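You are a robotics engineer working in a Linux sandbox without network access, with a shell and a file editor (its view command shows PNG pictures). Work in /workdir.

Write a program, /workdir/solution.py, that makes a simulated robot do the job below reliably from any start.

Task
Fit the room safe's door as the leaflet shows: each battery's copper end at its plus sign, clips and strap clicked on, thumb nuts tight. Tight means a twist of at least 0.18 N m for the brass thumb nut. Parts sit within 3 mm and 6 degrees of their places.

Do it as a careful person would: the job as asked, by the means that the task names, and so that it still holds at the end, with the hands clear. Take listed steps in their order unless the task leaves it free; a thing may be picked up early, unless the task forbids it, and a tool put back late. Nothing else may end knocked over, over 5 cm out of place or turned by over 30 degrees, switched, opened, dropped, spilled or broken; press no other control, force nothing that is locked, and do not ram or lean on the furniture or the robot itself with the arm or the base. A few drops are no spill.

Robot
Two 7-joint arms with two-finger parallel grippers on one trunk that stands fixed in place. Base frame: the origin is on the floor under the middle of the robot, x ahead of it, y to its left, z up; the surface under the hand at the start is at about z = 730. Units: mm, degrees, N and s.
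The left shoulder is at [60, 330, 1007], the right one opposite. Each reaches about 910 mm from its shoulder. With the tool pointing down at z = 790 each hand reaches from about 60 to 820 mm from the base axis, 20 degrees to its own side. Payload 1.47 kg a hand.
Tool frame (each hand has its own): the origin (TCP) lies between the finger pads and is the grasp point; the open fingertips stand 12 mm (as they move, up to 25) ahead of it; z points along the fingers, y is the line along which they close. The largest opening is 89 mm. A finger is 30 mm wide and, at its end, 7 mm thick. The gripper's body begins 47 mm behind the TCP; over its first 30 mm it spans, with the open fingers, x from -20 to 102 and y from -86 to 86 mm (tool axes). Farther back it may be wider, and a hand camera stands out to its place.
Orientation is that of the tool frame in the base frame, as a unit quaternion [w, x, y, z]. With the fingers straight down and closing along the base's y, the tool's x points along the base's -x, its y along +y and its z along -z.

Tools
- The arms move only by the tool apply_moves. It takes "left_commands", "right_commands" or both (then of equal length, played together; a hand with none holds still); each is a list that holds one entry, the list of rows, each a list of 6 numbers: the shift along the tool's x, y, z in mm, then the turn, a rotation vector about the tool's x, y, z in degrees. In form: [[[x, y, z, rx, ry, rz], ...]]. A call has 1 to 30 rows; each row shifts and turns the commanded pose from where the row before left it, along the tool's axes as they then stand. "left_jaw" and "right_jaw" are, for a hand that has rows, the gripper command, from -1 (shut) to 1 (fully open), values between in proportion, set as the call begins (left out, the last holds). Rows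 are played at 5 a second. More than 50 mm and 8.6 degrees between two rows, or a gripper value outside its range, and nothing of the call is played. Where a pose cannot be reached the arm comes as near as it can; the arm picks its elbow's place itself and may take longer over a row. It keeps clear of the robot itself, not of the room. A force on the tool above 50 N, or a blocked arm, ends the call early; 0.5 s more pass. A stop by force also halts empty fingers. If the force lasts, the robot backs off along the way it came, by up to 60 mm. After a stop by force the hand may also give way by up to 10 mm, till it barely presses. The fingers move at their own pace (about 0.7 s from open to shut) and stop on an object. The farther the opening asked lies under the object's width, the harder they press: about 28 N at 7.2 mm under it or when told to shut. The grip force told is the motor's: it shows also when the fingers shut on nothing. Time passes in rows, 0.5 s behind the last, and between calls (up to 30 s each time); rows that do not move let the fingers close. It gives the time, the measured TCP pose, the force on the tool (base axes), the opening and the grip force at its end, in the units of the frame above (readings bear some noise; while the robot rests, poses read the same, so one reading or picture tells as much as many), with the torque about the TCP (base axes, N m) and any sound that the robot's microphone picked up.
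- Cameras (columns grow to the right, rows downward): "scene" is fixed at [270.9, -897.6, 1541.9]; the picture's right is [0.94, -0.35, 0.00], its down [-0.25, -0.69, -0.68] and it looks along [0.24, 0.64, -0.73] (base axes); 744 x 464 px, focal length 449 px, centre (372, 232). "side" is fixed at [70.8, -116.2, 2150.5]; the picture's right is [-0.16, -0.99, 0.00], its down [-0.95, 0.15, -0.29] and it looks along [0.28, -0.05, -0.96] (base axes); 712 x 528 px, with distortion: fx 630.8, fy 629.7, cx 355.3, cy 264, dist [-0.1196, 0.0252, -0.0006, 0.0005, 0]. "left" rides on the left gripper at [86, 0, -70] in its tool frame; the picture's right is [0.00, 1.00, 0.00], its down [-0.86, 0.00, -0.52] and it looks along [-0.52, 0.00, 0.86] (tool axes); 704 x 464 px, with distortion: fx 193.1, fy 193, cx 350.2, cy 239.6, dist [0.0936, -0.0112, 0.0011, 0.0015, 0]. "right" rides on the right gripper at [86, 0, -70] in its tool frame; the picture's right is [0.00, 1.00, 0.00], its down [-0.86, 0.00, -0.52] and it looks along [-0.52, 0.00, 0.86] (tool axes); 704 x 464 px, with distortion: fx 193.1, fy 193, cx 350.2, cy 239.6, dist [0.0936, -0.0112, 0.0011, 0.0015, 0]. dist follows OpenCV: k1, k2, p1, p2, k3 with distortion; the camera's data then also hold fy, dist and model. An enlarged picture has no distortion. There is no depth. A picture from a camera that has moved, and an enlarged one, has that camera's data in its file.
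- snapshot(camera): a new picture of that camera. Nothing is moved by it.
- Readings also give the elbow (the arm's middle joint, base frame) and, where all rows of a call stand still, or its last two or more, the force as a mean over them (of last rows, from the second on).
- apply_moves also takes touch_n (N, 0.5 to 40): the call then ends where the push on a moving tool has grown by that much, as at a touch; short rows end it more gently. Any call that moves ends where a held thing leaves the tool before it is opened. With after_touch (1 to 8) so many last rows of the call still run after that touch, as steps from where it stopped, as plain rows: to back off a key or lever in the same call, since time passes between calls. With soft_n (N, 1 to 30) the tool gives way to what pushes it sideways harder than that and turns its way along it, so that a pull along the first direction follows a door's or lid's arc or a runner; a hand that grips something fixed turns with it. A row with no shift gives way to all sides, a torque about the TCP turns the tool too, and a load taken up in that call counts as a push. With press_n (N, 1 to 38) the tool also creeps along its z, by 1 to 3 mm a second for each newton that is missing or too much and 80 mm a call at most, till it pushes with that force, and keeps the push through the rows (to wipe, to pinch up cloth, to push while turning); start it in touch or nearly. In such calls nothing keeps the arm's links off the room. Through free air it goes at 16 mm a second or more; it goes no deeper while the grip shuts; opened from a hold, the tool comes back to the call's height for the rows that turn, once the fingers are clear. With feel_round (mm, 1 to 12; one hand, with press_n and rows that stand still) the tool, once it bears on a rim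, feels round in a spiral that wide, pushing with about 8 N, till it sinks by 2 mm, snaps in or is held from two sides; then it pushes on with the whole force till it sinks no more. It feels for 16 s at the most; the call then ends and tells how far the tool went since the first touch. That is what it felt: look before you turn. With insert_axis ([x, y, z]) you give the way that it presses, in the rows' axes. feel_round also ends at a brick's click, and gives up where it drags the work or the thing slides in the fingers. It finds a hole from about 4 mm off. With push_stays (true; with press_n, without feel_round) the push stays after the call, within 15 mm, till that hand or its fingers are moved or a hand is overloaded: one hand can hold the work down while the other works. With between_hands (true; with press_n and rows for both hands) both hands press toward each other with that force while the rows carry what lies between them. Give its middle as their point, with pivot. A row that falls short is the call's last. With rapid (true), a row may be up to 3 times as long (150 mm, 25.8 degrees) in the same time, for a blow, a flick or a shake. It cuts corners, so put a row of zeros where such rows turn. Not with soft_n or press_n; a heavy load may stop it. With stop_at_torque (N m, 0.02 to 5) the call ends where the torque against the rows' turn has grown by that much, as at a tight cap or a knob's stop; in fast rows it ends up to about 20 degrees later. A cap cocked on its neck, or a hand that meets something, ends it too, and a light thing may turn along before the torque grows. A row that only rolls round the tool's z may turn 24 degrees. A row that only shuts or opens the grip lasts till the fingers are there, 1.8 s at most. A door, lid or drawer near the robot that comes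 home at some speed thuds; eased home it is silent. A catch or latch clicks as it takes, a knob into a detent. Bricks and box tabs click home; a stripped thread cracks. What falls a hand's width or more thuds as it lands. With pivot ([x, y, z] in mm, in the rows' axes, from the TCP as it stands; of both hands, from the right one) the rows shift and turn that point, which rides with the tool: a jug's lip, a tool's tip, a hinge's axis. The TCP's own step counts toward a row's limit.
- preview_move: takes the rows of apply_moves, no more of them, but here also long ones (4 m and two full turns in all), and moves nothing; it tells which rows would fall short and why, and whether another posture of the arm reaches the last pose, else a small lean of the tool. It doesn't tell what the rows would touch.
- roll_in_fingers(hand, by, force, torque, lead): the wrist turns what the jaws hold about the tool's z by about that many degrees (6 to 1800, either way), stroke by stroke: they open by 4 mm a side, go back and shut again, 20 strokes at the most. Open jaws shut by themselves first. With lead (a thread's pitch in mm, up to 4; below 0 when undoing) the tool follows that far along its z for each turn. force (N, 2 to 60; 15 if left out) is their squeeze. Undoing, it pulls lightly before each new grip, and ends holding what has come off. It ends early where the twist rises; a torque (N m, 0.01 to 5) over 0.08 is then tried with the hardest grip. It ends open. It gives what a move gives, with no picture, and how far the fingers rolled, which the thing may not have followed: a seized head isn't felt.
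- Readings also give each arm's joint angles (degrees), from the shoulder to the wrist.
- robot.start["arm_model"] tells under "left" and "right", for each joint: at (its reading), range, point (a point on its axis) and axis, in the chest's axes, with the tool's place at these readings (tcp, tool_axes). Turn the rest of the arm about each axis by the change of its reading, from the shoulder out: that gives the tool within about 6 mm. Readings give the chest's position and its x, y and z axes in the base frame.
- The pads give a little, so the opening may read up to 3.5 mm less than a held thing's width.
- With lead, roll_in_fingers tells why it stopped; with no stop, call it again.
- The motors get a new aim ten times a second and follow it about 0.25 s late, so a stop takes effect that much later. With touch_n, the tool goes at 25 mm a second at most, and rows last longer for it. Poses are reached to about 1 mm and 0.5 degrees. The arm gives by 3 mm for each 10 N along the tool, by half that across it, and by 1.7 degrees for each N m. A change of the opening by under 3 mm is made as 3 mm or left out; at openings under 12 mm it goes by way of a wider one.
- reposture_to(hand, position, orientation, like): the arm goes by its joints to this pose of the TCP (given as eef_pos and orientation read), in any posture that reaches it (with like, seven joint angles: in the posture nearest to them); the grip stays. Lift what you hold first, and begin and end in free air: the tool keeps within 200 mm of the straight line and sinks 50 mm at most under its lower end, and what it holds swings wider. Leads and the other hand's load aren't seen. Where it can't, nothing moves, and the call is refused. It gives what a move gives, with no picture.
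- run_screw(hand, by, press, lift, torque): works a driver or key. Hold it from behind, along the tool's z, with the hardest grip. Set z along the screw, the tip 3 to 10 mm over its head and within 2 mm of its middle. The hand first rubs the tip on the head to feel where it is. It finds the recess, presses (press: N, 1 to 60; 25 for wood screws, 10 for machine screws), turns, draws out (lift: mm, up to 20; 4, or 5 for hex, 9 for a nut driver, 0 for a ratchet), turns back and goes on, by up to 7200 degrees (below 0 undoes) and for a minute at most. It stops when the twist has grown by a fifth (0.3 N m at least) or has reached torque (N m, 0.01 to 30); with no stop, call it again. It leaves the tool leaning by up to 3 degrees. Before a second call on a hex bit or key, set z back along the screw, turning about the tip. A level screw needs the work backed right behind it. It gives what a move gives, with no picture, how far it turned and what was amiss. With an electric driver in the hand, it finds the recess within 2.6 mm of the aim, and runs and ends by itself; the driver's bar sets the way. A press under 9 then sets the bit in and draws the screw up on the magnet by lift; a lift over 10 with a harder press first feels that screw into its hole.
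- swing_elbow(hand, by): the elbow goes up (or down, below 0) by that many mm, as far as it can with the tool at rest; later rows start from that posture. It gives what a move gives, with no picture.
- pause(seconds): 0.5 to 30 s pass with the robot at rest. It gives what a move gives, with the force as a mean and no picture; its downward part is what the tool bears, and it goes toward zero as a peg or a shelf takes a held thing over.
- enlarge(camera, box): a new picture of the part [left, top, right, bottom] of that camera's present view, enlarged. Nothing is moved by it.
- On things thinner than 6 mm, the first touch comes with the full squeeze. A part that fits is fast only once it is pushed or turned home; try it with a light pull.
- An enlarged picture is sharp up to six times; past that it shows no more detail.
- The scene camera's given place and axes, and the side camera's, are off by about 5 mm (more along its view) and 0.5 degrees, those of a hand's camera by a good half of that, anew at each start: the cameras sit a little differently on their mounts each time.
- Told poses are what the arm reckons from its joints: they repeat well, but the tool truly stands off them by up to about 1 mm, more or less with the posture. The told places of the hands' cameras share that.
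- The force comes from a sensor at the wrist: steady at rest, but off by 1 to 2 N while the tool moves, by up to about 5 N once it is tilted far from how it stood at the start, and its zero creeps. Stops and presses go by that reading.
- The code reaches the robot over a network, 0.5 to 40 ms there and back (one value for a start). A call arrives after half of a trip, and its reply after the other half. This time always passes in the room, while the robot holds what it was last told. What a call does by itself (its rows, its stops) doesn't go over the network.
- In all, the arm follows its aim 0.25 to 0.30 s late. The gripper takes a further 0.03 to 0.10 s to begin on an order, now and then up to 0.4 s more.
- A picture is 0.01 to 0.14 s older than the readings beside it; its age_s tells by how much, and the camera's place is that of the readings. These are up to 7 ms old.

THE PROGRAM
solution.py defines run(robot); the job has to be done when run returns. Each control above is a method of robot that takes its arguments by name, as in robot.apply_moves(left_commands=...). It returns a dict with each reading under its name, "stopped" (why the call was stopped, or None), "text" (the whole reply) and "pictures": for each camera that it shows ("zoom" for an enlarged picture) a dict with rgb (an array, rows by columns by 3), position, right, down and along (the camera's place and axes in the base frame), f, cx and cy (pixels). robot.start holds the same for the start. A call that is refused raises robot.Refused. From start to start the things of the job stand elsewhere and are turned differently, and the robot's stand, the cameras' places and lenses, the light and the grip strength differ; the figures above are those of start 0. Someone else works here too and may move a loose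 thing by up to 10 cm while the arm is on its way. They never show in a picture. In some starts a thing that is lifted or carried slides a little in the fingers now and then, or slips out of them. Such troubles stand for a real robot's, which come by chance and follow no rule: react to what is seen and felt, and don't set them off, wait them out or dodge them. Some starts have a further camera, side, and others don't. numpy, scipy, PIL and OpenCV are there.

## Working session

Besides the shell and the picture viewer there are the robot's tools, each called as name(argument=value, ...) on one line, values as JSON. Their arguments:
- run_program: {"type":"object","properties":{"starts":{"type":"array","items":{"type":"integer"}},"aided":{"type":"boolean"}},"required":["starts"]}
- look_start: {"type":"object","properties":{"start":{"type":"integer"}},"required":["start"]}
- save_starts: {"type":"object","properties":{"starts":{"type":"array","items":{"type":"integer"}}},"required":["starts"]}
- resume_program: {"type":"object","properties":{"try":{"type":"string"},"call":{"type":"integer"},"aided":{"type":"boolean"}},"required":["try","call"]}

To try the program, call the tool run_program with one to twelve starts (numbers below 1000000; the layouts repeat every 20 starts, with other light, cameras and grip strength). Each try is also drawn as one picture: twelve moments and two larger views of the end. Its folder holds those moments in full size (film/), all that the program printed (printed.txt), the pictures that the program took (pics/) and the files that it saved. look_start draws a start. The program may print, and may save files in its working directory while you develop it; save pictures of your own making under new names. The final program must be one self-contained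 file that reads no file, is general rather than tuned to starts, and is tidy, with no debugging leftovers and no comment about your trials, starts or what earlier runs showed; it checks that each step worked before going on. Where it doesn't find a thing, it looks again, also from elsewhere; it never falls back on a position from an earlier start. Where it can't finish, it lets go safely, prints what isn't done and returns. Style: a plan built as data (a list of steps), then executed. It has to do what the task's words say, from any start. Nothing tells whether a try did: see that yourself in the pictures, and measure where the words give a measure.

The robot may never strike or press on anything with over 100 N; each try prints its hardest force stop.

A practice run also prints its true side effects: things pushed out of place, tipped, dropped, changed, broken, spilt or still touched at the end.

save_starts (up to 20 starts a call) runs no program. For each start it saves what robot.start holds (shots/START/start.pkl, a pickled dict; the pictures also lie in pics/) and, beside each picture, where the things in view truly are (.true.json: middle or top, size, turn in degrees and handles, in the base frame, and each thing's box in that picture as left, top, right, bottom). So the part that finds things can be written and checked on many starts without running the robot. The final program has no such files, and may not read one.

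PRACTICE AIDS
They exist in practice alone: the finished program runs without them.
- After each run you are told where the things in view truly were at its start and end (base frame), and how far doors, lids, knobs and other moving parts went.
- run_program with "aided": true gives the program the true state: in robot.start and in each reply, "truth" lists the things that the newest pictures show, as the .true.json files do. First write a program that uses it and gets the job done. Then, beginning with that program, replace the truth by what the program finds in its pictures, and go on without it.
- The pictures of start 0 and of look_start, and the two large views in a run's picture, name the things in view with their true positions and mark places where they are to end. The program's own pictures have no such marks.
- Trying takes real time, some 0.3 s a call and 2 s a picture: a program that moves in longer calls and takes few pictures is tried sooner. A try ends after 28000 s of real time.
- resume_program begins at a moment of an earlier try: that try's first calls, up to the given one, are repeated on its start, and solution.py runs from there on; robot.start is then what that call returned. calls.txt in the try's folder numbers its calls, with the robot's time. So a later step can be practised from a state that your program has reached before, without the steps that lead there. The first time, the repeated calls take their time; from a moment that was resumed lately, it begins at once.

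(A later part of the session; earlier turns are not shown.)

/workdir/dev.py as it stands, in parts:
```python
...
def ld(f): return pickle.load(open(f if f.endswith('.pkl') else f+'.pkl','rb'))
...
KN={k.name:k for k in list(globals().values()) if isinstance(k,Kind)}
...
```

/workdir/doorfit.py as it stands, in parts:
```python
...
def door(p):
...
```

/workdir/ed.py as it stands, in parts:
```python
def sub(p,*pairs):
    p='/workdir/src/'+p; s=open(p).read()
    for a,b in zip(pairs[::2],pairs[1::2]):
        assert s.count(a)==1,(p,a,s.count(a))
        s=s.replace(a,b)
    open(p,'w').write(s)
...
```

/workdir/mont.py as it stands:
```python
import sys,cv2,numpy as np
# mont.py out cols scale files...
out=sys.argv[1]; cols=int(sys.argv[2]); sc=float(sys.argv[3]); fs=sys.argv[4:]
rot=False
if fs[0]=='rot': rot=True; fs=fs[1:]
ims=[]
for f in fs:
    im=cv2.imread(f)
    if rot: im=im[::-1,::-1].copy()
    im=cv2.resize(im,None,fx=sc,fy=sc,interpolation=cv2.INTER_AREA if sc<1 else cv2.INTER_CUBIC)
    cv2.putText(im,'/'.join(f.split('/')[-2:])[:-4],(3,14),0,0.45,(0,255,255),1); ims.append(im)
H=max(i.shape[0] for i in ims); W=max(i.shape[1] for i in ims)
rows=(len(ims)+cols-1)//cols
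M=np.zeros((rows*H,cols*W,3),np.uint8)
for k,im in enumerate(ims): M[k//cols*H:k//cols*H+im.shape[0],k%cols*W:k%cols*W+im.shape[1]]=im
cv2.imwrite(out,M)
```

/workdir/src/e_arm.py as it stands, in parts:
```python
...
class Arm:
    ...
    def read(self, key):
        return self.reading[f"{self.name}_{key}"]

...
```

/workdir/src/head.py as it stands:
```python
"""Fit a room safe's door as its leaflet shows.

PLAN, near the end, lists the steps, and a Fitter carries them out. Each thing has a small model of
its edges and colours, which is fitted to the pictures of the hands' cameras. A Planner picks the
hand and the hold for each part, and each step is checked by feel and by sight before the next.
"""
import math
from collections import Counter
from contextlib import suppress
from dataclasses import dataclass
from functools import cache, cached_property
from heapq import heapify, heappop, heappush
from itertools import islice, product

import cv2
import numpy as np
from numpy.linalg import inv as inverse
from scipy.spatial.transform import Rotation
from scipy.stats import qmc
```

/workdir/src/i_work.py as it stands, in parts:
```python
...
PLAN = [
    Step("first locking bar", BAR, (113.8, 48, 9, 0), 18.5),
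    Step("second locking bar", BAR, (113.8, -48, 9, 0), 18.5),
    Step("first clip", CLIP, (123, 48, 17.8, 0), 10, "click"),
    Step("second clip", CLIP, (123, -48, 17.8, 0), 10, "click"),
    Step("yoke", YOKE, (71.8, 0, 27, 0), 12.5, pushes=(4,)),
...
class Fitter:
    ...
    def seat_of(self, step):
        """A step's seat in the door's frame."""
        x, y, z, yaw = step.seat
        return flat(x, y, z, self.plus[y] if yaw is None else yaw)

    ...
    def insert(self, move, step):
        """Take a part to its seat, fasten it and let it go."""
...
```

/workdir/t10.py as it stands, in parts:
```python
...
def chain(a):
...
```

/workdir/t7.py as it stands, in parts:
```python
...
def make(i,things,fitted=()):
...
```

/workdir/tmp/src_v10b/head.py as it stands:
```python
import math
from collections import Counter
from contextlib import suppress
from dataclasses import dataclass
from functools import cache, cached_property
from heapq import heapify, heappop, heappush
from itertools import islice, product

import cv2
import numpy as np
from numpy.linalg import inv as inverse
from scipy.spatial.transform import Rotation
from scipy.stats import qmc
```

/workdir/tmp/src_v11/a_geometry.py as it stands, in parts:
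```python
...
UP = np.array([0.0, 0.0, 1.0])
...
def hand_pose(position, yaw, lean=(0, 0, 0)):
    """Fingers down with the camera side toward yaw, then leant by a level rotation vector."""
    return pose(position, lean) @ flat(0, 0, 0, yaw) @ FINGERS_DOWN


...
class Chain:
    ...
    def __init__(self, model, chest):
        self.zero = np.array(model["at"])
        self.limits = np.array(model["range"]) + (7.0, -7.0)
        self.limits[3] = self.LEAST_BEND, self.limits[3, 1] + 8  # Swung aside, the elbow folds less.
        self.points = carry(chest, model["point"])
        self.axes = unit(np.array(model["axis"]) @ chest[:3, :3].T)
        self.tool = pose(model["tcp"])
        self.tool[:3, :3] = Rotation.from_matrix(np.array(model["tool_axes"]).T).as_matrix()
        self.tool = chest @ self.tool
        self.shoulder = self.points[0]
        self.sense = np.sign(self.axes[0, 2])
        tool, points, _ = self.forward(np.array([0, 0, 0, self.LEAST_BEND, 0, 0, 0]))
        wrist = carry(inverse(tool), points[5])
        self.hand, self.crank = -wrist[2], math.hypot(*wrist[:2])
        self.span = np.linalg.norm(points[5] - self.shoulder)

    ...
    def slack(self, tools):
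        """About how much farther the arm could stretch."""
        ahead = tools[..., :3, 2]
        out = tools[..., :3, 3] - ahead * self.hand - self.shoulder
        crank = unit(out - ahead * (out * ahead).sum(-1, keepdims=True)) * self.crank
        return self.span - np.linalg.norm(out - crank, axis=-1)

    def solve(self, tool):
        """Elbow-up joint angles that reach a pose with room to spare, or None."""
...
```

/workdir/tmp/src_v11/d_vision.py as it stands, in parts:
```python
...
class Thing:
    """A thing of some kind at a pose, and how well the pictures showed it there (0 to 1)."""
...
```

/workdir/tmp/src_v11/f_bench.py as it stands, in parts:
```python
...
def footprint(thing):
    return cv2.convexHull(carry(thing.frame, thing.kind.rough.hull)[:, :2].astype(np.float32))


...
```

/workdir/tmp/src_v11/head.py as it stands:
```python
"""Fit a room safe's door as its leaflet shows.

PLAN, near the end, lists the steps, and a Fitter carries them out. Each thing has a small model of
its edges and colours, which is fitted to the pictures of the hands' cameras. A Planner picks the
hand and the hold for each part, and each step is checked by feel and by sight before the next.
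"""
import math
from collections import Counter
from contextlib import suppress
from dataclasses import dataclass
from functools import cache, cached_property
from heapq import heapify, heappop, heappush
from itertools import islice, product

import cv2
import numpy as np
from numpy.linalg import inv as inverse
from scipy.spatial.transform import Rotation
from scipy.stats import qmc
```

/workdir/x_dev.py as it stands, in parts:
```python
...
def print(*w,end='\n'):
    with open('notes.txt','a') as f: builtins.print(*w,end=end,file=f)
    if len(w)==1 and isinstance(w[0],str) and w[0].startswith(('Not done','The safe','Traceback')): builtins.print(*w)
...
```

```bash
cd /workdir && grep -h -A14 "^roll_in_fingers" runs/027_start80/replies.txt | cut -c1-330 | grep -v "^left_" | head -80; grep -h -B1 -m2 "^  roll\|\]  roll" runs/02[0-7]_start*/notes.txt | grep -A1 "down\|again" | cut -c1-150 | head -120
```

```text
roll_in_fingers {'hand': 'right', 'by': 1800, 'force': 15, 'torque': 0.3, 'lead': 1.0}
time: 826.9
right_eef_pos: [527.1, -181.4, 793.5]
right_orientation: [0.003, -0.037, 0.999, -0.005]
right_contact_force: [0.3, -1.1, -0.1]
right_mean force: [0.2, -0.99, -0.06]
--
roll_in_fingers {'hand': 'right', 'by': 1800, 'force': 15, 'torque': 0.3, 'lead': 1.0}
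time: 886.4
right_eef_pos: [527.8, -181.5, 791.9]
right_orientation: [-0.002, -0.031, 0.999, -0.004]
right_contact_force: [0.4, -0.7, 0.1]
right_mean force: [0.3, -0.74, 0.27]
--
roll_in_fingers {'hand': 'right', 'by': 1800, 'force': 15, 'torque': 0.3, 'lead': 1.0}
time: 919.8
right_eef_pos: [527.3, -181.4, 790.4]
right_orientation: [0.007, 0.999, -0.05, 0.001]
right_contact_force: [-0.2, -0.8, 0.3]
right_mean force: [-0.03, -0.66, 0.3]
--
roll_in_fingers {'hand': 'right', 'by': 1800, 'force': 15, 'torque': 0.3, 'lead': 1.0}
time: 1090.2
right_eef_pos: [669.3, -169.8, 790.9]
right_orientation: [0.001, -0.126, 0.992, 0.001]
right_contact_force: [-0.1, -1.1, 0.2]
right_mean force: [0.04, -1.12, -0.01]
--
roll_in_fingers {'hand': 'right', 'by': 1800, 'force': 15, 'torque': 0.3, 'lead': 1.0}
time: 1160.3
right_eef_pos: [668.6, -170.0, 787.9]
right_orientation: [0.0, -0.12, 0.993, 0.0]
right_contact_force: [-0.1, -1.3, 0.2]
right_mean force: [0.0, -1.14, 0.03]
--
roll_in_fingers {'hand': 'right', 'by': 1800, 'force': 15, 'torque': 0.3, 'lead': 1.0}
time: 1180.7
right_eef_pos: [668.3, -169.6, 788.1]
right_orientation: [-0.001, 0.987, -0.161, -0.002]
right_contact_force: [-0.1, -1.1, 0.3]
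right_mean force: [0.01, -1.06, 0.2]
  down [ 0.27 -0.43  0.53] [-0.4, -0.4, 0.9] 
  roll None 1040.0 [515.5, -284.0, 793.1] [131.6, -24.2, -126.1, 130.1, -31.5, 38.8, 168.3] 
--
  again0 [0.86 0.45 0.85] [1.1, 0.2, 0.4] 
  roll None 1060.0 [365.8, -277.6, 794.0] [-118.7, 16.0, 123.7, 160.3, -27.9, 31.5, 175.6] 
--
  down [ 1.16 -0.36  0.92] [0.2, -0.2, 0.7] 
  roll None 1080.0 [558.9, -196.7, 795.0] [52.4, 29.5, -39.8, 116.2, 27.8, 43.9, 175.3] 
--
  down [-0.   -0.01  0.54] [0.3, -0.1, 0.8] 
  roll None 1050.0 [539.9, -264.5, 792.8] [26.4, 19.6, -18.9, 124.5, 10.5, 37.7, 152.5] 
--
  down [ 0.73 -0.28  1.21] [0.1, -0.1, 0.5] 
  roll None 1060.0 [495.9, -319.2, 793.0] [10.8, 11.3, -9.3, 135.7, 4.0, 33.2, 148.3] 
--
  down [0.47 0.13 0.21] [0.0, 0.1, 0.5] 
  roll None 1090.0 [537.0, -294.5, 793.6] [50.6, 25.6, -47.1, 125.0, 28.5, 40.8, 175.7] 
--
  down [-0.16  0.52  0.6 ] [0.3, 0.2, 1.2] 
  roll None 1100.0 [526.2, -270.1, 791.9] [52.5, 23.5, -45.7, 127.2, 28.0, 39.3, 175.1] 
--
  down [0.18 0.3  0.73] [0.0, 0.6, 0.1] 
  roll None 1080.0 [532.1, -247.2, 793.3] [53.6, 24.1, -44.3, 125.7, 27.7, 39.1, 175.5] 
--
  down [-0.15  0.39 -0.34] [-0.1, 0.2, 0.0] 
  roll None 1090.0 [528.5, -241.9, 793.7] [51.6, 22.5, -41.4, 126.4, 24.8, 38.4, 175.1] 
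--
  down [0.39 0.46 1.74] [0.0, 0.5, 0.3] 
  roll None 1110.0 [564.7, -185.0, 793.5] [55.6, 32.1, -42.6, 114.4, 31.2, 44.8, 175.2] 
--
  down [0.1  0.06 0.26] [-0.6, -0.2, 0.1] 
  roll None 1050.0 [454.2, -316.0, 793.3] [9.7, 4.9, -7.7, 144.2, 2.1, 31.3, 148.3] 
--
  down [ 0.14  0.5  -0.26] [0.5, 1.0, 0.4] 
  roll None 1080.0 [528.6, -180.5, 792.5] [57.5, 25.5, -40.7, 122.6, 25.5, 40.1, 175.3] 
--
  down [ 0.18 -0.28  1.03] [0.1, 0.5, 1.7] 
  roll None 1060.0 [535.7, -253.0, 794.2] [136.9, -28.9, -126.7, 124.7, -34.6, 41.6, 172.3] 
--
  down [-0.18 -0.28  1.53] [-0.2, -0.2, 0.4] 
  roll the grip shut on nothing 190.0 [515.3, -285.3, 796.5] [25.3, 14.7, -19.6, 131.0, 8.6, 35.4, 10.1] 
--
  down [0.88 0.37 0.75] [-0.4, -0.1, 1.0] 
  roll None 1090.0 [368.4, -272.8, 792.3] [-52.0, -20.3, 68.8, 159.1, 36.9, 33.4, 175.3] 
--
  again2 [0.62 0.81 1.76] [-0.2, -0.6, 9.7] 
  roll None 1080.0 [527.1, -181.4, 793.5] [58.8, 25.5, -41.9, 122.8, 25.4, 40.3, 175.6] 
--
  down [0.55 0.17 1.33] [0.7, 0.4, 1.2] 
  roll None 1110.0 [464.8, -186.1, 794.0] [83.1, 22.6, -62.7, 135.5, 34.2, 38.6, 175.2] 
```

```bash
cd /workdir && grep -n "478" runs/027_start63/notes.txt | cut -c1-400; cat > t37.py <<'EOF'
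from dev import *
Bs=ld('tmp/benches.pkl')
for i in range(20):
    P=np.vstack([footprint(Thing(KN[n],F))[:,0] for n,F in Bs[i] if n not in('door','leaflet')])
    Q=np.vstack([footprint(Thing(KN[n],F))[:,0] for n,F in Bs[i] if n in('door','leaflet')])
    print(i,P.min(0).round(),P.max(0).round(),Q.min(0).round(),Q.max(0).round())
EOF
OMP_NUM_THREADS=1 python t37.py; python mont.py tmp/m.png 4 0.62 shots/{0,3,5,8,11,14,17,19}/pics/000_scene.png; ls shots/3/pics
```

```text
271:  [p112]  [p113]  identify thumb nut [(0.28, array([ 477., -340.,  776.]), 90), (0.27, array([ 477., -343.,  774.]), 90), (0.25, array([ 478., -343.,  778.]), 74)]
293:  [p160]  [p161]  [p162]  [p163]  [p164]  [p165]survey [('door', array([ 443., -259.]), 0.68), ('leaflet', array([ 752., -264.]), 0.77), ('battery rack', array([527.,   7.]), 0.66), ('thumb nut', array([ 576., -462.]), 0.84), ('thumb nut', array([478., 480.]), 0.31)]
305:  [p192]  [p193]  [p194]  identify thumb nut [(0.17, array([478., -11., 742.]), 79), (0.16, array([465.,  -3., 743.]), 90), (0.16, array([462.,   0., 746.]), 90)]
307:  [p197]  [p198]  identify thumb nut [(0.3, array([ 478., -342.,  779.]), 84), (0.3, array([ 477., -341.,  776.]), 88), (0.27, array([ 485., -367.,  767.]), 85)]
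0 [ 375. -670.] [834. 261.] [ 494. -390.] [961.  32.]
1 [ 270. -717.] [678. 270.] [ 276. -434.] [871.  -7.]
2 [ 329. -619.] [770. 266.] [ 349. -428.] [918.  -7.]
3 [ 249. -793.] [705. 148.] [ 349. -478.] [869. -51.]
4 [ 320. -658.] [744. 246.] [ 369. -423.] [918.  -3.]
5 [ 334. -724.] [752. 222.] [ 307. -463.] [913. -43.]
6 [ 215. -620.] [643. 284.] [ 296. -402.] [810.  20.]
7 [ 255. -818.] [772. 125.] [ 340. -549.] [ 805. -113.]
8 [ 222. -818.] [635. 162.] [ 221. -472.] [826. -51.]
9 [ 322. -654.] [836. 321.] [ 389. -397.] [922.  35.]
10 [ 302. -718.] [767. 189.] [ 394. -453.] [922. -30.]
11 [ 226. -794.] [671. 124.] [ 238. -526.] [822. -95.]
12 [ 314. -757.] [674. 222.] [ 367. -474.] [916. -54.]
13 [ 320. -705.] [740. 239.] [ 336. -426.] [916.  -5.]
14 [ 288. -736.] [727. 230.] [ 366. -454.] [872. -20.]
15 [ 346. -764.] [769. 186.] [ 325. -474.] [917. -54.]
16 [ 286. -737.] [721. 181.] [ 353. -475.] [866. -54.]
17 [ 322. -738.] [731. 210.] [ 348. -469.] [917. -48.]
18 [ 313. -675.] [740. 333.] [ 396. -374.] [917.  47.]
19 [ 205. -826.] [604. 169.] [ 278. -584.] [ 811. -132.]
000_left.json
000_left.png
000_left.true.json
000_right.json
000_right.png
000_right.true.json
000_scene.json
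000_scene.png
000_scene.true.json
000_side.json
000_side.png
000_side.true.json
```

View /workdir/tmp/m.png

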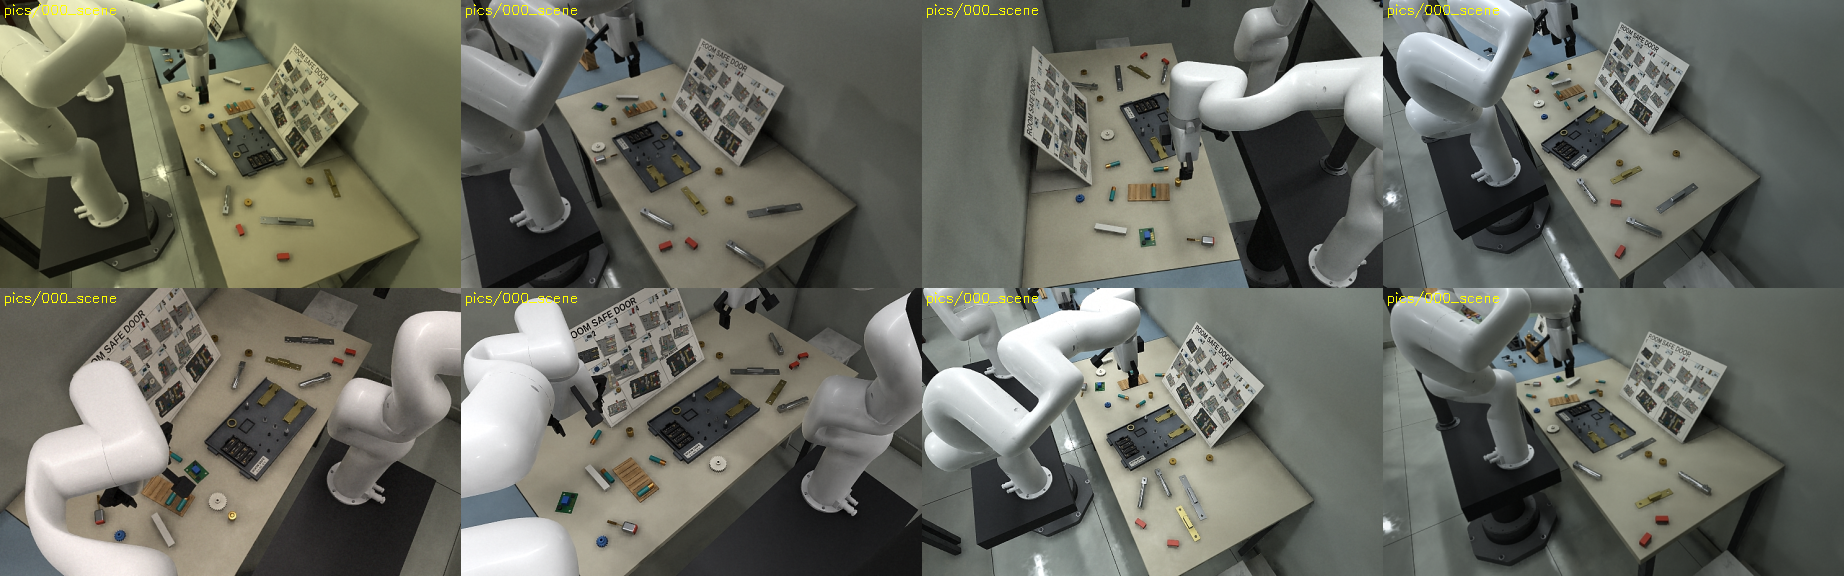

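```bash
cd /workdir && cat > t38.py <<'EOF'
import re,glob,numpy as np,cv2
for d in sorted(glob.glob('runs/02[0-7]_start*/notes.txt')):
    n=0
    for l in open(d):
        if 'survey [' in l:
            T=[(a,float(x),float(y),float(s)) for a,x,y,s in re.findall(r"\('([a-z ]+)', array\(\[\s*(-?[\d.]+),\s*(-?[\d.]+)\]\), ([\d.]+)\)",l)]
            if n==0:
                strong=np.array([(x,y) for a,x,y,s in T if s>=0.5 and a!='leaflet'],np.float32); H=cv2.convexHull(strong)
                print(d.split('/')[1],len(T),[(a,s,round(-cv2.pointPolygonTest(H,(x,y),True))) for a,x,y,s in T if s<0.5])
            else:
                far=[(a,x,y,s,round(-cv2.pointPolygonTest(H,(x,y),True))) for a,x,y,s in T if a!='leaflet' and cv2.pointPolygonTest(H,(x,y),True)<-60]
                if far: print('    later',far)
            n+=1
EOF
python t38.py
```

```text
023_start0 21 []
023_start1 21 [('locking bar', 0.44, 140)]
    later [('locking bar', 322.0, -683.0, 0.44, 140)]
    later [('locking bar', 322.0, -683.0, 0.44, 140)]
    later [('locking bar', 322.0, -683.0, 0.44, 140)]
    later [('locking bar', 322.0, -683.0, 0.44, 140)]
023_start2 21 []
023_start3 21 [('motor', 0.49, -6)]
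024_start4 21 []
024_start5 21 []
024_start6 21 []
024_start7 21 []
024_start8 21 []
024_start9 21 []
    later [('circuit board', 718.0, -723.0, 0.5, 174)]
    later [('circuit board', 272.0, -519.0, 0.51, 63)]
    later [('circuit board', 283.0, -27.0, 0.49, 62)]
    later [('circuit board', 272.0, -520.0, 0.51, 63)]
    later [('circuit board', 273.0, -609.0, 0.51, 72)]
025_start72 21 []
025_start73 21 []
025_start74 21 []
025_start75 21 [('locking bar', 0.46, 58)]
025_start76 21 []
025_start77 21 []
025_start78 21 [('large gear', 0.45, -21)]
025_start79 21 []
027_start60 21 []
027_start62 21 [('large gear', 0.47, 90)]
027_start63 21 []
    later [('thumb nut', 478.0, 480.0, 0.31, 375)]
027_start67 21 []
027_start80 21 []
027_start86 21 [('circuit board', 0.4, 66)]
```

```bash
cd /workdir && cp -r src tmp/src_v11b && cat > /tmp/e1.py <<'EOF'
from ed import *
sub('a_geometry.py',
"""        self.limits[3] = self.LEAST_BEND, self.limits[3, 1] + 8  # Swung aside, the elbow folds less.
""",
"""        self.limits[3] = self.LEAST_BEND, self.limits[3, 1] + 4
""")
EOF
python -c "import sys; sys.path.insert(0,'.'); exec(open('/tmp/e1.py').read())"; cat dev.py | head -30; python - <<'EOF'
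import pickle
s=pickle.load(open('/workdir/shots/6/start.pkl','rb')); print(s['arm_model']['right']['range'])
EOF
(OMP_NUM_THREADS=1 python t7.py 6 8 11 19 3 7 > tmp/a.txt &  OMP_NUM_THREADS=1 python t7.py 1 14 16 0 2 4 > tmp/b.txt; wait); cat tmp/a.txt tmp/b.txt; grep -h "^  grip\|\]  grip" runs/027*/notes.txt | awk -F'[][]' '{print $4}' | awk -F, '{print $4}' | sort -n | tail -12
```

```text
import glob,pickle,sys,os
_src=open('/workdir/src/head.py').read()+''.join(open(f).read() for f in sorted(glob.glob('/workdir/src/[a-z]_*.py')))
exec(compile(_src,'/workdir/solution.py','exec'))
np.set_printoptions(precision=2,suppress=True,linewidth=170)
def ld(f): return pickle.load(open(f if f.endswith('.pkl') else f+'.pkl','rb'))
def ortho(pic,frame,xr,yr,z,s=4,grid=10):
    xs=np.arange(xr[0],xr[1],1/s); ys=np.arange(yr[1],yr[0],-1/s)
    X,Y=np.meshgrid(xs,ys); P=carry(frame,np.dstack([X,Y,X*0+z]))
    im=sample(pic.rgb,pic.project(P))[:,:,::-1].copy()
    im=(255*(im/255.)**0.7).astype(np.uint8); o=im.copy()
    for x in range(-(-xr[0]//grid)*grid,xr[1],grid):
        u=int((x-xr[0])*s); cv2.line(o,(u,0),(u,im.shape[0]),(0,255,255) if x%50 else (0,0,255),1)
    for y in range(-(-yr[0]//grid)*grid,yr[1],grid):
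        v=int((yr[1]-y)*s); cv2.line(o,(0,v),(im.shape[1],v),(0,255,255) if y%50 else (0,0,255),1)
    im=cv2.addWeighted(im,.75,o,.25,0)
    for x in range(-(-xr[0]//grid)*grid,xr[1],grid): cv2.putText(im,str(x),(int((x-xr[0])*s)-8,10),0,.33,(255,255,255),1)
    for y in range(-(-yr[0]//grid)*grid,yr[1],grid): cv2.putText(im,str(y),(0,int((yr[1]-y)*s)+3),0,.33,(255,255,255),1)
    return im
def overlay(pic,items,k=1,gamma=.7,im=None):
    if im is None: im=cv2.resize((255*(pic.rgb[:,:,::-1]/255.)**gamma).astype(np.uint8),None,fx=k,fy=k,interpolation=cv2.INTER_CUBIC)
    for i,it in enumerate(items):
        P,T,W=pic.contour(it[0],it[1],it[2] if len(it)>2 else ())
        for u,v in (pic.project(P)+.5)*k-.5: cv2.circle(im,(int(u*16),int(v*16)),12,[(0,255,0),(255,0,255),(0,0,255),(255,255,0)][i%4],-1,cv2.LINE_AA,4)
    return im
def tile(ims,cols,out='/workdir/tmp/m.png',labels=None):
    H=max(i.shape[0] for i in ims); W=max(i.shape[1] for i in ims); rows=-(-len(ims)//cols)
    M=np.zeros((rows*H,cols*W,3),np.uint8)
    for k,im in enumerate(ims):
        M[k//cols*H:k//cols*H+im.shape[0],k%cols*W:k%cols*W+im.shape[1]]=im
        if labels: cv2.putText(M,str(labels[k]),(k%cols*W+3,k//cols*H+14),0,.45,(0,255,255),1)
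[[-175.0, 175.0], [-116.0, 118.0], [-175.0, 175.0], [-3.0, 181.0], [-175.0, 175.0], [-95.0, 178.0], [-175.0, 175.0]]
6 3s bar:r4/0/14 bar:r26/10/14 clip:r2/0/14 clip:r3/0/14 yoke:r3/0/14 barrel:r0/0/14 motor:r3/0/14 gear:r0/0/14 gear:r0/0/14 board:l10/0/14 battery:l1/0/14 battery:l1/0/14 battery:r3/0/14 battery:l5/0/14 strap:l2/0/14 bridge:r1/0/14 nut:r0/0/14 nut:r0/0/14
8 7s bar:r0/0/14 bar:r1/0/14 clip:r0/0/14 clip:r1/0/14 yoke:r3/0/14 barrel:r7/0/14 motor:r1/0/14 gear:r0/0/14 gear:r0/0/14 board:r1/0/14 battery:r32/10/14(6s) battery:r17/0/14 battery:r15/0/14 battery:r14/0/14 strap:r16/0/14 bridge:r3/0/14 nut:r0/0/14 nut:r0/0/14
11 4s bar:r4/0/14 bar:r6/0/14 clip:r2/0/14 clip:r2/0/14 yoke:r1/0/14 barrel:r0/0/14 motor:r5/0/14 gear:r2/0/14 gear:r0/0/14 board:r11/0/14 battery:r1/0/14 battery:r0/0/14 battery:r3/0/9 battery:r12/0/9 strap:r1/0/14 bridge:r1/0/14 nut:r0/0/14 nut:[r48/10/14~ SHORT1]r19/0/14
19 4s bar:r4/0/14 bar:r9/0/14 clip:r2/0/14 clip:r3/0/14 yoke:r1/0/14 barrel:r0/0/14 motor:r4/0/14 gear:r0/0/14 gear:r30/10/14 board:r3/0/14 battery:r1/0/14 battery:r0/0/14 battery:r1/0/14 battery:r5/0/9 strap:r1/0/14 bridge:r0/0/14 nut:r0/0/14 nut:r5/0/14
3 2s bar:r3/0/14 bar:r3/0/14 clip:r3/0/14 clip:r3/0/14 yoke:r1/0/14 barrel:r0/0/14 motor:r7/0/14 gear:r0/0/14 gear:r0/0/14 board:l1/0/14 battery:l2/0/14~ battery:l7/0/9 battery:r2/0/14 battery:l7/0/9 strap:l1/0/14 bridge:r1/0/14 nut:r0/0/14 nut:r0/0/14
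7 6s bar:r2/0/14 bar:r2/0/14 clip:r2/0/14 clip:r3/0/14 yoke:r9/0/14 barrel:r4/0/14 motor:r31/10/14~ gear:r0/0/14 gear:r0/0/14 board:r3/0/14 battery:r0/0/14 battery:r2/0/14 battery:r7/0/9 battery:[l37/10/14]r1/0/14 strap:r8/0/14 bridge:r1/0/14 nut:r0/0/14 nut:[r28/10/14~ SHORT1]r0/0/14~
1 3s bar:r0/0/14 bar:r1/0/14 clip:r1/0/14 clip:r2/0/14 yoke:r2/0/14 barrel:r0/0/14 motor:r3/0/14 gear:l0/0/14 gear:r0/0/14 board:l3/0/14 battery:r2/0/14 battery:r2/0/14 battery:r4/0/14 battery:l13/0/5~ strap:r3/0/14 bridge:r2/0/14 nut:r0/0/14 nut:r0/0/14
14 4s bar:r3/0/14 bar:r4/0/14 clip:r3/0/14 clip:r3/0/14 yoke:r0/0/14 barrel:r0/0/14 motor:r3/0/14 gear:r0/0/14 gear:r0/0/14 board:l7/0/14 battery:r2/0/14 battery:l5/0/9 battery:r4/0/9 battery:r22/10/14 strap:r1/0/14 bridge:r1/0/14 nut:r0/0/14 nut:[r35/10/14]r0/0/14
16 2s bar:r4/0/14 bar:r7/0/14 clip:r3/0/14 clip:r3/0/14 yoke:r0/0/14 barrel:l15/10/14~ motor:r3/0/14 gear:r0/0/14 gear:r3/0/14 board:l1/0/14 battery:r1/0/14 battery:l5/0/14 battery:r4/0/9 battery:l18/0/14~ strap:l2/0/14 bridge:r1/0/14 nut:r0/0/14 nut:r3/0/14~
0 7s bar:r3/0/14 bar:r3/0/14 clip:r2/0/14 clip:r3/0/14 yoke:r38/10/14~ barrel:r0/0/14 motor:r4/0/14 gear:r0/0/14 gear:r0/0/14 board:r18/0/14 battery:r5/0/14 battery:r3/0/9 battery:[l25/0/9]r0/0/14 battery:[l26/0/14]r1/0/14 strap:[l14/0/14]r1/0/14 bridge:r0/0/14 nut:r0/0/14 nut:r6/0/14~
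2 2s bar:r4/0/14 bar:r4/0/14 clip:r3/0/14 clip:r4/0/14 yoke:r12/0/14~ barrel:r0/0/14 motor:r6/0/9 gear:r0/0/14 gear:r0/0/14 board:l1/0/14 battery:r1/0/14 battery:r3/0/14 battery:l2/0/14 battery:r13/0/9 strap:l6/0/14 bridge:r1/0/14 nut:r0/0/14 nut:r1/0/14
4 2s bar:r3/0/14 bar:r3/0/14 clip:r3/0/14 clip:r4/0/14 yoke:r0/0/14 barrel:r5/0/14 motor:l18/0/14 gear:r0/0/14 gear:r0/0/14 board:l1/0/14 battery:r2/0/14 battery:r2/0/14 battery:r4/0/9 battery:l30/0/14~ strap:l1/0/14 bridge:r1/0/14 nut:r0/0/14~ nut:r4/0/14~
 157.3
 160.4
 162.0
 164.1
 167.8
 169.9
 171.2
 172.0
 172.9
 177.0
 177.2
 177.9
```

```bash
cd /workdir && sed -i 's/self.limits\[3\] = self.LEAST_BEND, self.limits\[3, 1\] + 4/self.limits[3] = self.LEAST_BEND, self.limits[3, 1] + 2/' src/a_geometry.py && (OMP_NUM_THREADS=1 python t7.py 6 8 106 108 111 119 103 > tmp/a.txt &  OMP_NUM_THREADS=1 python t7.py 11 19 126 128 131 139 107 > tmp/b.txt; wait); cat tmp/a.txt tmp/b.txt
```

```text
6 4s bar:r4/0/14 bar:[l28/10/14]r3/0/14 clip:r2/0/14 clip:r3/0/14 yoke:r3/0/14 barrel:r0/0/14 motor:r3/0/14 gear:r0/0/14 gear:r0/0/14 board:l17/0/14 battery:l1/0/14 battery:l1/0/14 battery:r3/0/14 battery:l5/0/14 strap:l2/0/14 bridge:r1/0/14 nut:r0/0/14 nut:r0/0/14
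8 11s bar:r0/0/14 bar:r1/0/14 clip:r0/0/14 clip:r1/0/14 yoke:r3/0/14 barrel:r7/0/14 motor:r1/0/14 gear:r0/0/14 gear:r0/0/14 board:r1/0/14 battery:r32/10/14(6s) battery:r27/10/14 battery:r15/0/14 battery:r14/0/14 strap:r18/0/14 bridge:r3/0/14 nut:r0/0/14 nut:r0/0/14
106 3s bar:r4/0/14 bar:r14/0/14 clip:r2/0/14 clip:r3/0/14 yoke:r23/10/14 barrel:r0/0/14 motor:l1/0/14 gear:r0/0/14 gear:l0/0/14 board:l27/10/14 battery:l2/0/14~ battery:l3/0/14 battery:l6/0/5 battery:r4/0/14 strap:l1/0/14 bridge:r1/0/14 nut:r0/0/14~ nut:r0/0/14
108 12s bar:r4/0/9 bar:r5/0/14 clip:r0/0/14 clip:r2/0/14 yoke:r3/0/14 barrel:r0/0/14 motor:r2/0/14 gear:r3/0/14 gear:r0/0/14 board:r2/0/14 battery:r32/10/14(6s) battery:r27/10/14(5s) battery:r15/0/14 battery:r22/10/14 strap:r17/0/14 bridge:r2/0/14 nut:r0/0/14 nut:r0/0/14
111 6s bar:r4/0/14 bar:r6/0/14 clip:r2/0/14 clip:r3/0/14 yoke:r1/0/14 barrel:r0/0/14 motor:r3/0/14 gear:r2/0/14 gear:r0/0/14 board:r11/0/14 battery:r2/0/14 battery:r3/0/9 battery:r1/0/14 battery:r3/0/9 strap:r1/0/14 bridge:r0/0/14 nut:r0/0/14 nut:NOFERRY[ 689. -549.][  81. -237.]
119 2s bar:r3/0/14 bar:r3/0/14 clip:r2/0/14 clip:r2/0/14 yoke:r0/0/14 barrel:r0/0/14 motor:r4/0/14 gear:r0/0/14 gear:r8/0/14 board:r3/0/14 battery:r1/0/14 battery:r0/0/14 battery:r2/0/14 battery:r5/0/9 strap:r2/0/14 bridge:r0/0/14 nut:r0/0/14 nut:r5/0/14
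103 2s bar:r3/0/14 bar:r3/0/14 clip:r4/0/14 clip:r4/0/14 yoke:r1/0/14 barrel:r0/0/14 motor:r6/0/9 gear:r0/0/14 gear:r0/0/14 board:l2/0/14 battery:r1/0/14 battery:r3/0/9 battery:r4/0/9 battery:l9/0/9 strap:l1/0/14 bridge:r9/0/14 nut:r0/0/14 nut:r0/0/14
11 12s bar:r4/0/14 bar:r6/0/14 clip:r2/0/14 clip:r2/0/14 yoke:r1/0/14 barrel:r0/0/14 motor:r5/0/14 gear:r2/0/14 gear:r0/0/14 board:r11/0/14 battery:r1/0/14 battery:r0/0/14 battery:r3/0/9 battery:r12/0/9 strap:r1/0/14 bridge:r1/0/14 nut:r0/0/14 nut:NOFERRY[ 659. -573.][  49. -259.]
19 7s bar:r4/0/14 bar:r11/0/14 clip:r2/0/14 clip:r3/0/14 yoke:r1/0/14 barrel:r0/0/14 motor:r4/0/14 gear:r0/0/14 gear:r30/10/14(5s) board:r3/0/14 battery:r1/0/14 battery:r0/0/14 battery:r1/0/14 battery:r5/0/9 strap:r1/0/14 bridge:r0/0/14 nut:r0/0/14 nut:r5/0/14
126 2s bar:r2/0/14~ bar:r22/10/14 clip:r3/0/14 clip:r3/0/14 yoke:r19/10/14 barrel:r0/0/14 motor:l3/0/14 gear:l0/0/14 gear:r0/0/14 board:l42/19/14 battery:l1/0/14 battery:r3/0/14 battery:r1/0/14 battery:l2/0/14 strap:r2/0/14 bridge:r1/0/14 nut:r0/0/14 nut:r0/0/14
128 18s bar:r1/0/14 bar:r2/0/14 clip:r0/0/14 clip:r1/0/14 yoke:r3/0/14 barrel:r3/0/9 motor:r1/0/14 gear:r0/0/14 gear:r0/0/14 board:r1/0/14 battery:r31/10/14(6s) battery:r27/10/14(5s) battery:[l32/0/14]r14/0/14(4s) battery:[r31/0/14]r10/0/14 strap:r19/0/14 bridge:r3/0/14 nut:r0/0/14 nut:r0/0/14
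131 21s bar:r4/0/14 bar:r6/0/14 clip:r3/0/14 clip:r3/0/14 yoke:r1/0/14 barrel:r0/0/14 motor:r8/0/14 gear:r8/0/14 gear:r0/0/14 board:r12/0/14 battery:r3/0/9 battery:l9/0/9 battery:l9/0/14 battery:r20/10/14~ strap:r2/0/14 bridge:r0/0/14 nut:r0/0/14 nut:NOFERRY[ 700. -629.][  88. -317.]
139 4s bar:r3/0/14 bar:r3/0/14 clip:r2/0/14 clip:r3/0/14 yoke:r0/0/14 barrel:r0/0/14 motor:r3/0/14 gear:r0/0/14 gear:r28/10/14 board:r3/0/14 battery:r1/0/14 battery:l2/0/14 battery:r1/0/14~ battery:r5/0/9 strap:r2/0/14 bridge:r0/0/14 nut:r0/0/14 nut:r5/0/14
107 8s bar:r3/0/14 bar:r4/0/14 clip:r2/0/14 clip:r3/0/14 yoke:r0/0/14 barrel:r0/0/14 motor:[r44/10/5!ROUTE]r2/0/14 gear:r0/0/14 gear:r0/0/14 board:r4/0/14 battery:r1/0/14 battery:r3/0/9 battery:r7/0/9 battery:[l42/0/9]r0/0/14 strap:r12/0/14 bridge:r1/0/14 nut:r0/0/14 nut:[r30/10/14]r0/0/14~
```

```bash
cd /workdir && sed -i 's/self.limits\[3\] = self.LEAST_BEND, self.limits\[3, 1\] + 2/self.limits[3] = self.LEAST_BEND, self.limits[3, 1] + 8/' src/a_geometry.py && cat > t39.py <<'EOF'
from t7 import *
Bs=ld('tmp/benches.pkl'); f=make(11,Bs[11]); a=f.arms[1]
for z in (750,770,795):
  for x in (220,235,250,265,280,300,330):
    T=hand_pose((x,-300,z),0); j=a.chain.solve(T); print(z,x,round(float(a.chain.slack(T))),None if j is None else j.round(1))
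for i in range(20):
    f=make(i,Bs[i]); out=[]
    for s in PLAN[-2:]:
        T=hand_pose((f.bench.door.frame@f.seat_of(s))[:3,3]+UP*28,0); j=f.arms[1].chain.solve(T); out.append((T[:2,3].round(),None if j is None else j[3].round(1), f.arms[0].chain.solve(T) is not None))
    print(i,out)
EOF
OMP_NUM_THREADS=1 python t39.py; grep -A12 "STEP second locking bar" runs/027_start86/notes.txt | cut -c1-220 | head -30; cat runs/028_start86/notes.txt | cut -c1-250 | head -30
```

```text
750 220 553 None
750 235 538 None
750 250 523 None
750 265 509 [  8.3 -18.6   0.  181.5   0.   17.    8.3]
750 280 494 [  7.7 -14.9   0.  178.6   0.   16.3   7.8]
750 300 474 [  7.1 -10.8   0.  174.8   0.   16.    7.1]
750 330 444 [  6.3  -5.3   0.  169.1   0.   16.2   6.3]
770 220 553 None
770 235 538 None
770 250 523 None
770 265 509 [  8.3 -27.3   0.  181.5   0.   25.8   8.3]
770 280 494 [  7.7 -22.8   0.  178.6   0.   24.1   7.8]
770 300 474 [  7.1 -17.6   0.  174.8   0.   22.8   7.1]
770 330 444 [  6.3 -11.2   0.  169.1   0.   22.2   6.3]
795 220 547 None
795 235 533 None
795 250 519 None
795 265 504 [  8.3 -36.8   0.  180.8   0.   36.1   8.3]
795 280 490 [  7.7 -31.5   0.  177.9   0.   33.6   7.8]
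795 300 471 [  7.1 -25.4   0.  174.1   0.   31.3   7.1]
795 330 441 [  6.3 -18.    0.  168.5   0.   29.4   6.3]
0 [(array([ 528., -181.]), np.float64(123.8), True), (array([ 671., -169.]), np.float64(85.1), False)]
1 [(array([ 415., -239.]), np.float64(150.2), True), (array([407., -96.]), np.float64(139.5), True)]
2 [(array([ 534., -254.]), np.float64(126.1), False), (array([ 392., -232.]), np.float64(154.3), True)]
3 [(array([ 516., -284.]), np.float64(131.1), False), (array([ 372., -284.]), np.float64(160.3), True)]
4 [(array([ 552., -242.]), np.float64(121.5), False), (array([ 409., -257.]), np.float64(152.2), True)]
5 [(array([ 364., -278.]), np.float64(161.5), True), (array([ 503., -238.]), np.float64(132.3), False)]
6 [(array([ 463., -185.]), np.float64(137.5), True), (array([ 319., -185.]), np.float64(163.8), True)]
7 [(array([ 367., -272.]), np.float64(160.9), True), (array([ 511., -276.]), np.float64(132.0), False)]
8 [(array([ 397., -259.]), np.float64(154.6), True), (array([ 434., -398.]), np.float64(147.4), False)]
9 [(array([ 558., -198.]), np.float64(117.9), False), (array([ 414., -199.]), np.float64(148.0), True)]
10 [(array([ 583., -287.]), np.float64(115.6), False), (array([ 441., -259.]), np.float64(145.9), True)]
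11 [(array([ 419., -391.]), np.float64(150.7), False), (array([ 276., -374.]), np.float64(178.4), False)]
12 [(array([ 538., -263.]), np.float64(125.6), False), (array([ 394., -259.]), np.float64(155.2), True)]
13 [(array([ 493., -319.]), np.float64(136.5), False), (array([ 468., -178.]), np.float64(136.0), True)]
14 [(array([ 536., -294.]), np.float64(126.8), False), (array([ 392., -292.]), np.float64(156.7), True)]
15 [(array([ 524., -269.]), np.float64(129.0), False), (array([ 383., -299.]), np.float64(158.6), True)]
16 [(array([ 530., -247.]), np.float64(126.8), False), (array([ 386., -236.]), np.float64(155.6), True)]
17 [(array([ 528., -240.]), np.float64(126.9), False), (array([ 546., -383.]), np.float64(124.1), False)]
18 [(array([ 564., -185.]), np.float64(115.8), False), (array([ 420., -185.]), np.float64(146.0), True)]
19 [(array([ 452., -313.]), np.float64(145.0), False), (array([ 308., -319.]), np.float64(173.1), True)]
STEP second locking bar 80.9
 direct right 18 10 14 27.3 [ 344.88 -277.53  737.95] 0.0 pick 10.0 put 10.0
  [p17]  see locking bar 0.74 [ 0.45 -0.64 -0.04] [ 0.01 -0.01 -0.23]
  grip 18 14 18.0 28.0 [0.0, -0.1, 0.8] [16.1, -21.1, 24.1, 177.2, 1.9, 28.8, -51.7] [0.19 0.96 0.22] [ 237.41 -232.86  761.08]
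  [p18]  held 0.74 moved [ 0.08 -0.19 -0.2 ] [ 0.   -0.13 -0.15]
  [p19]  load 0.69 0.69 0.72 0 [-0.  0.  0.] [-0.  0.  0.] 18.0
  door 0.74 [-0.35  0.05 -0.06] [-0.02  0.02 -0.1 ] 728.9
  line 29.36
  [p20]  load 0.52 0.52 0.6 0 [0. 0. 0.] [0. 0. 0.] 18.0
  door 0.76 [ 0.02 -0.3  -0.14] [-0.05  0.05  0.02] 728.76
  line 0.86
  down [ 0.79 -0.57  6.4 ] [-0.2, 0.0, -1.9] 
  again0 [ 0.39 -0.47  1.6 ] [-0.4, -0.4, -0.7] cat: runs/028_start86/notes.txt: No such file or directory
```

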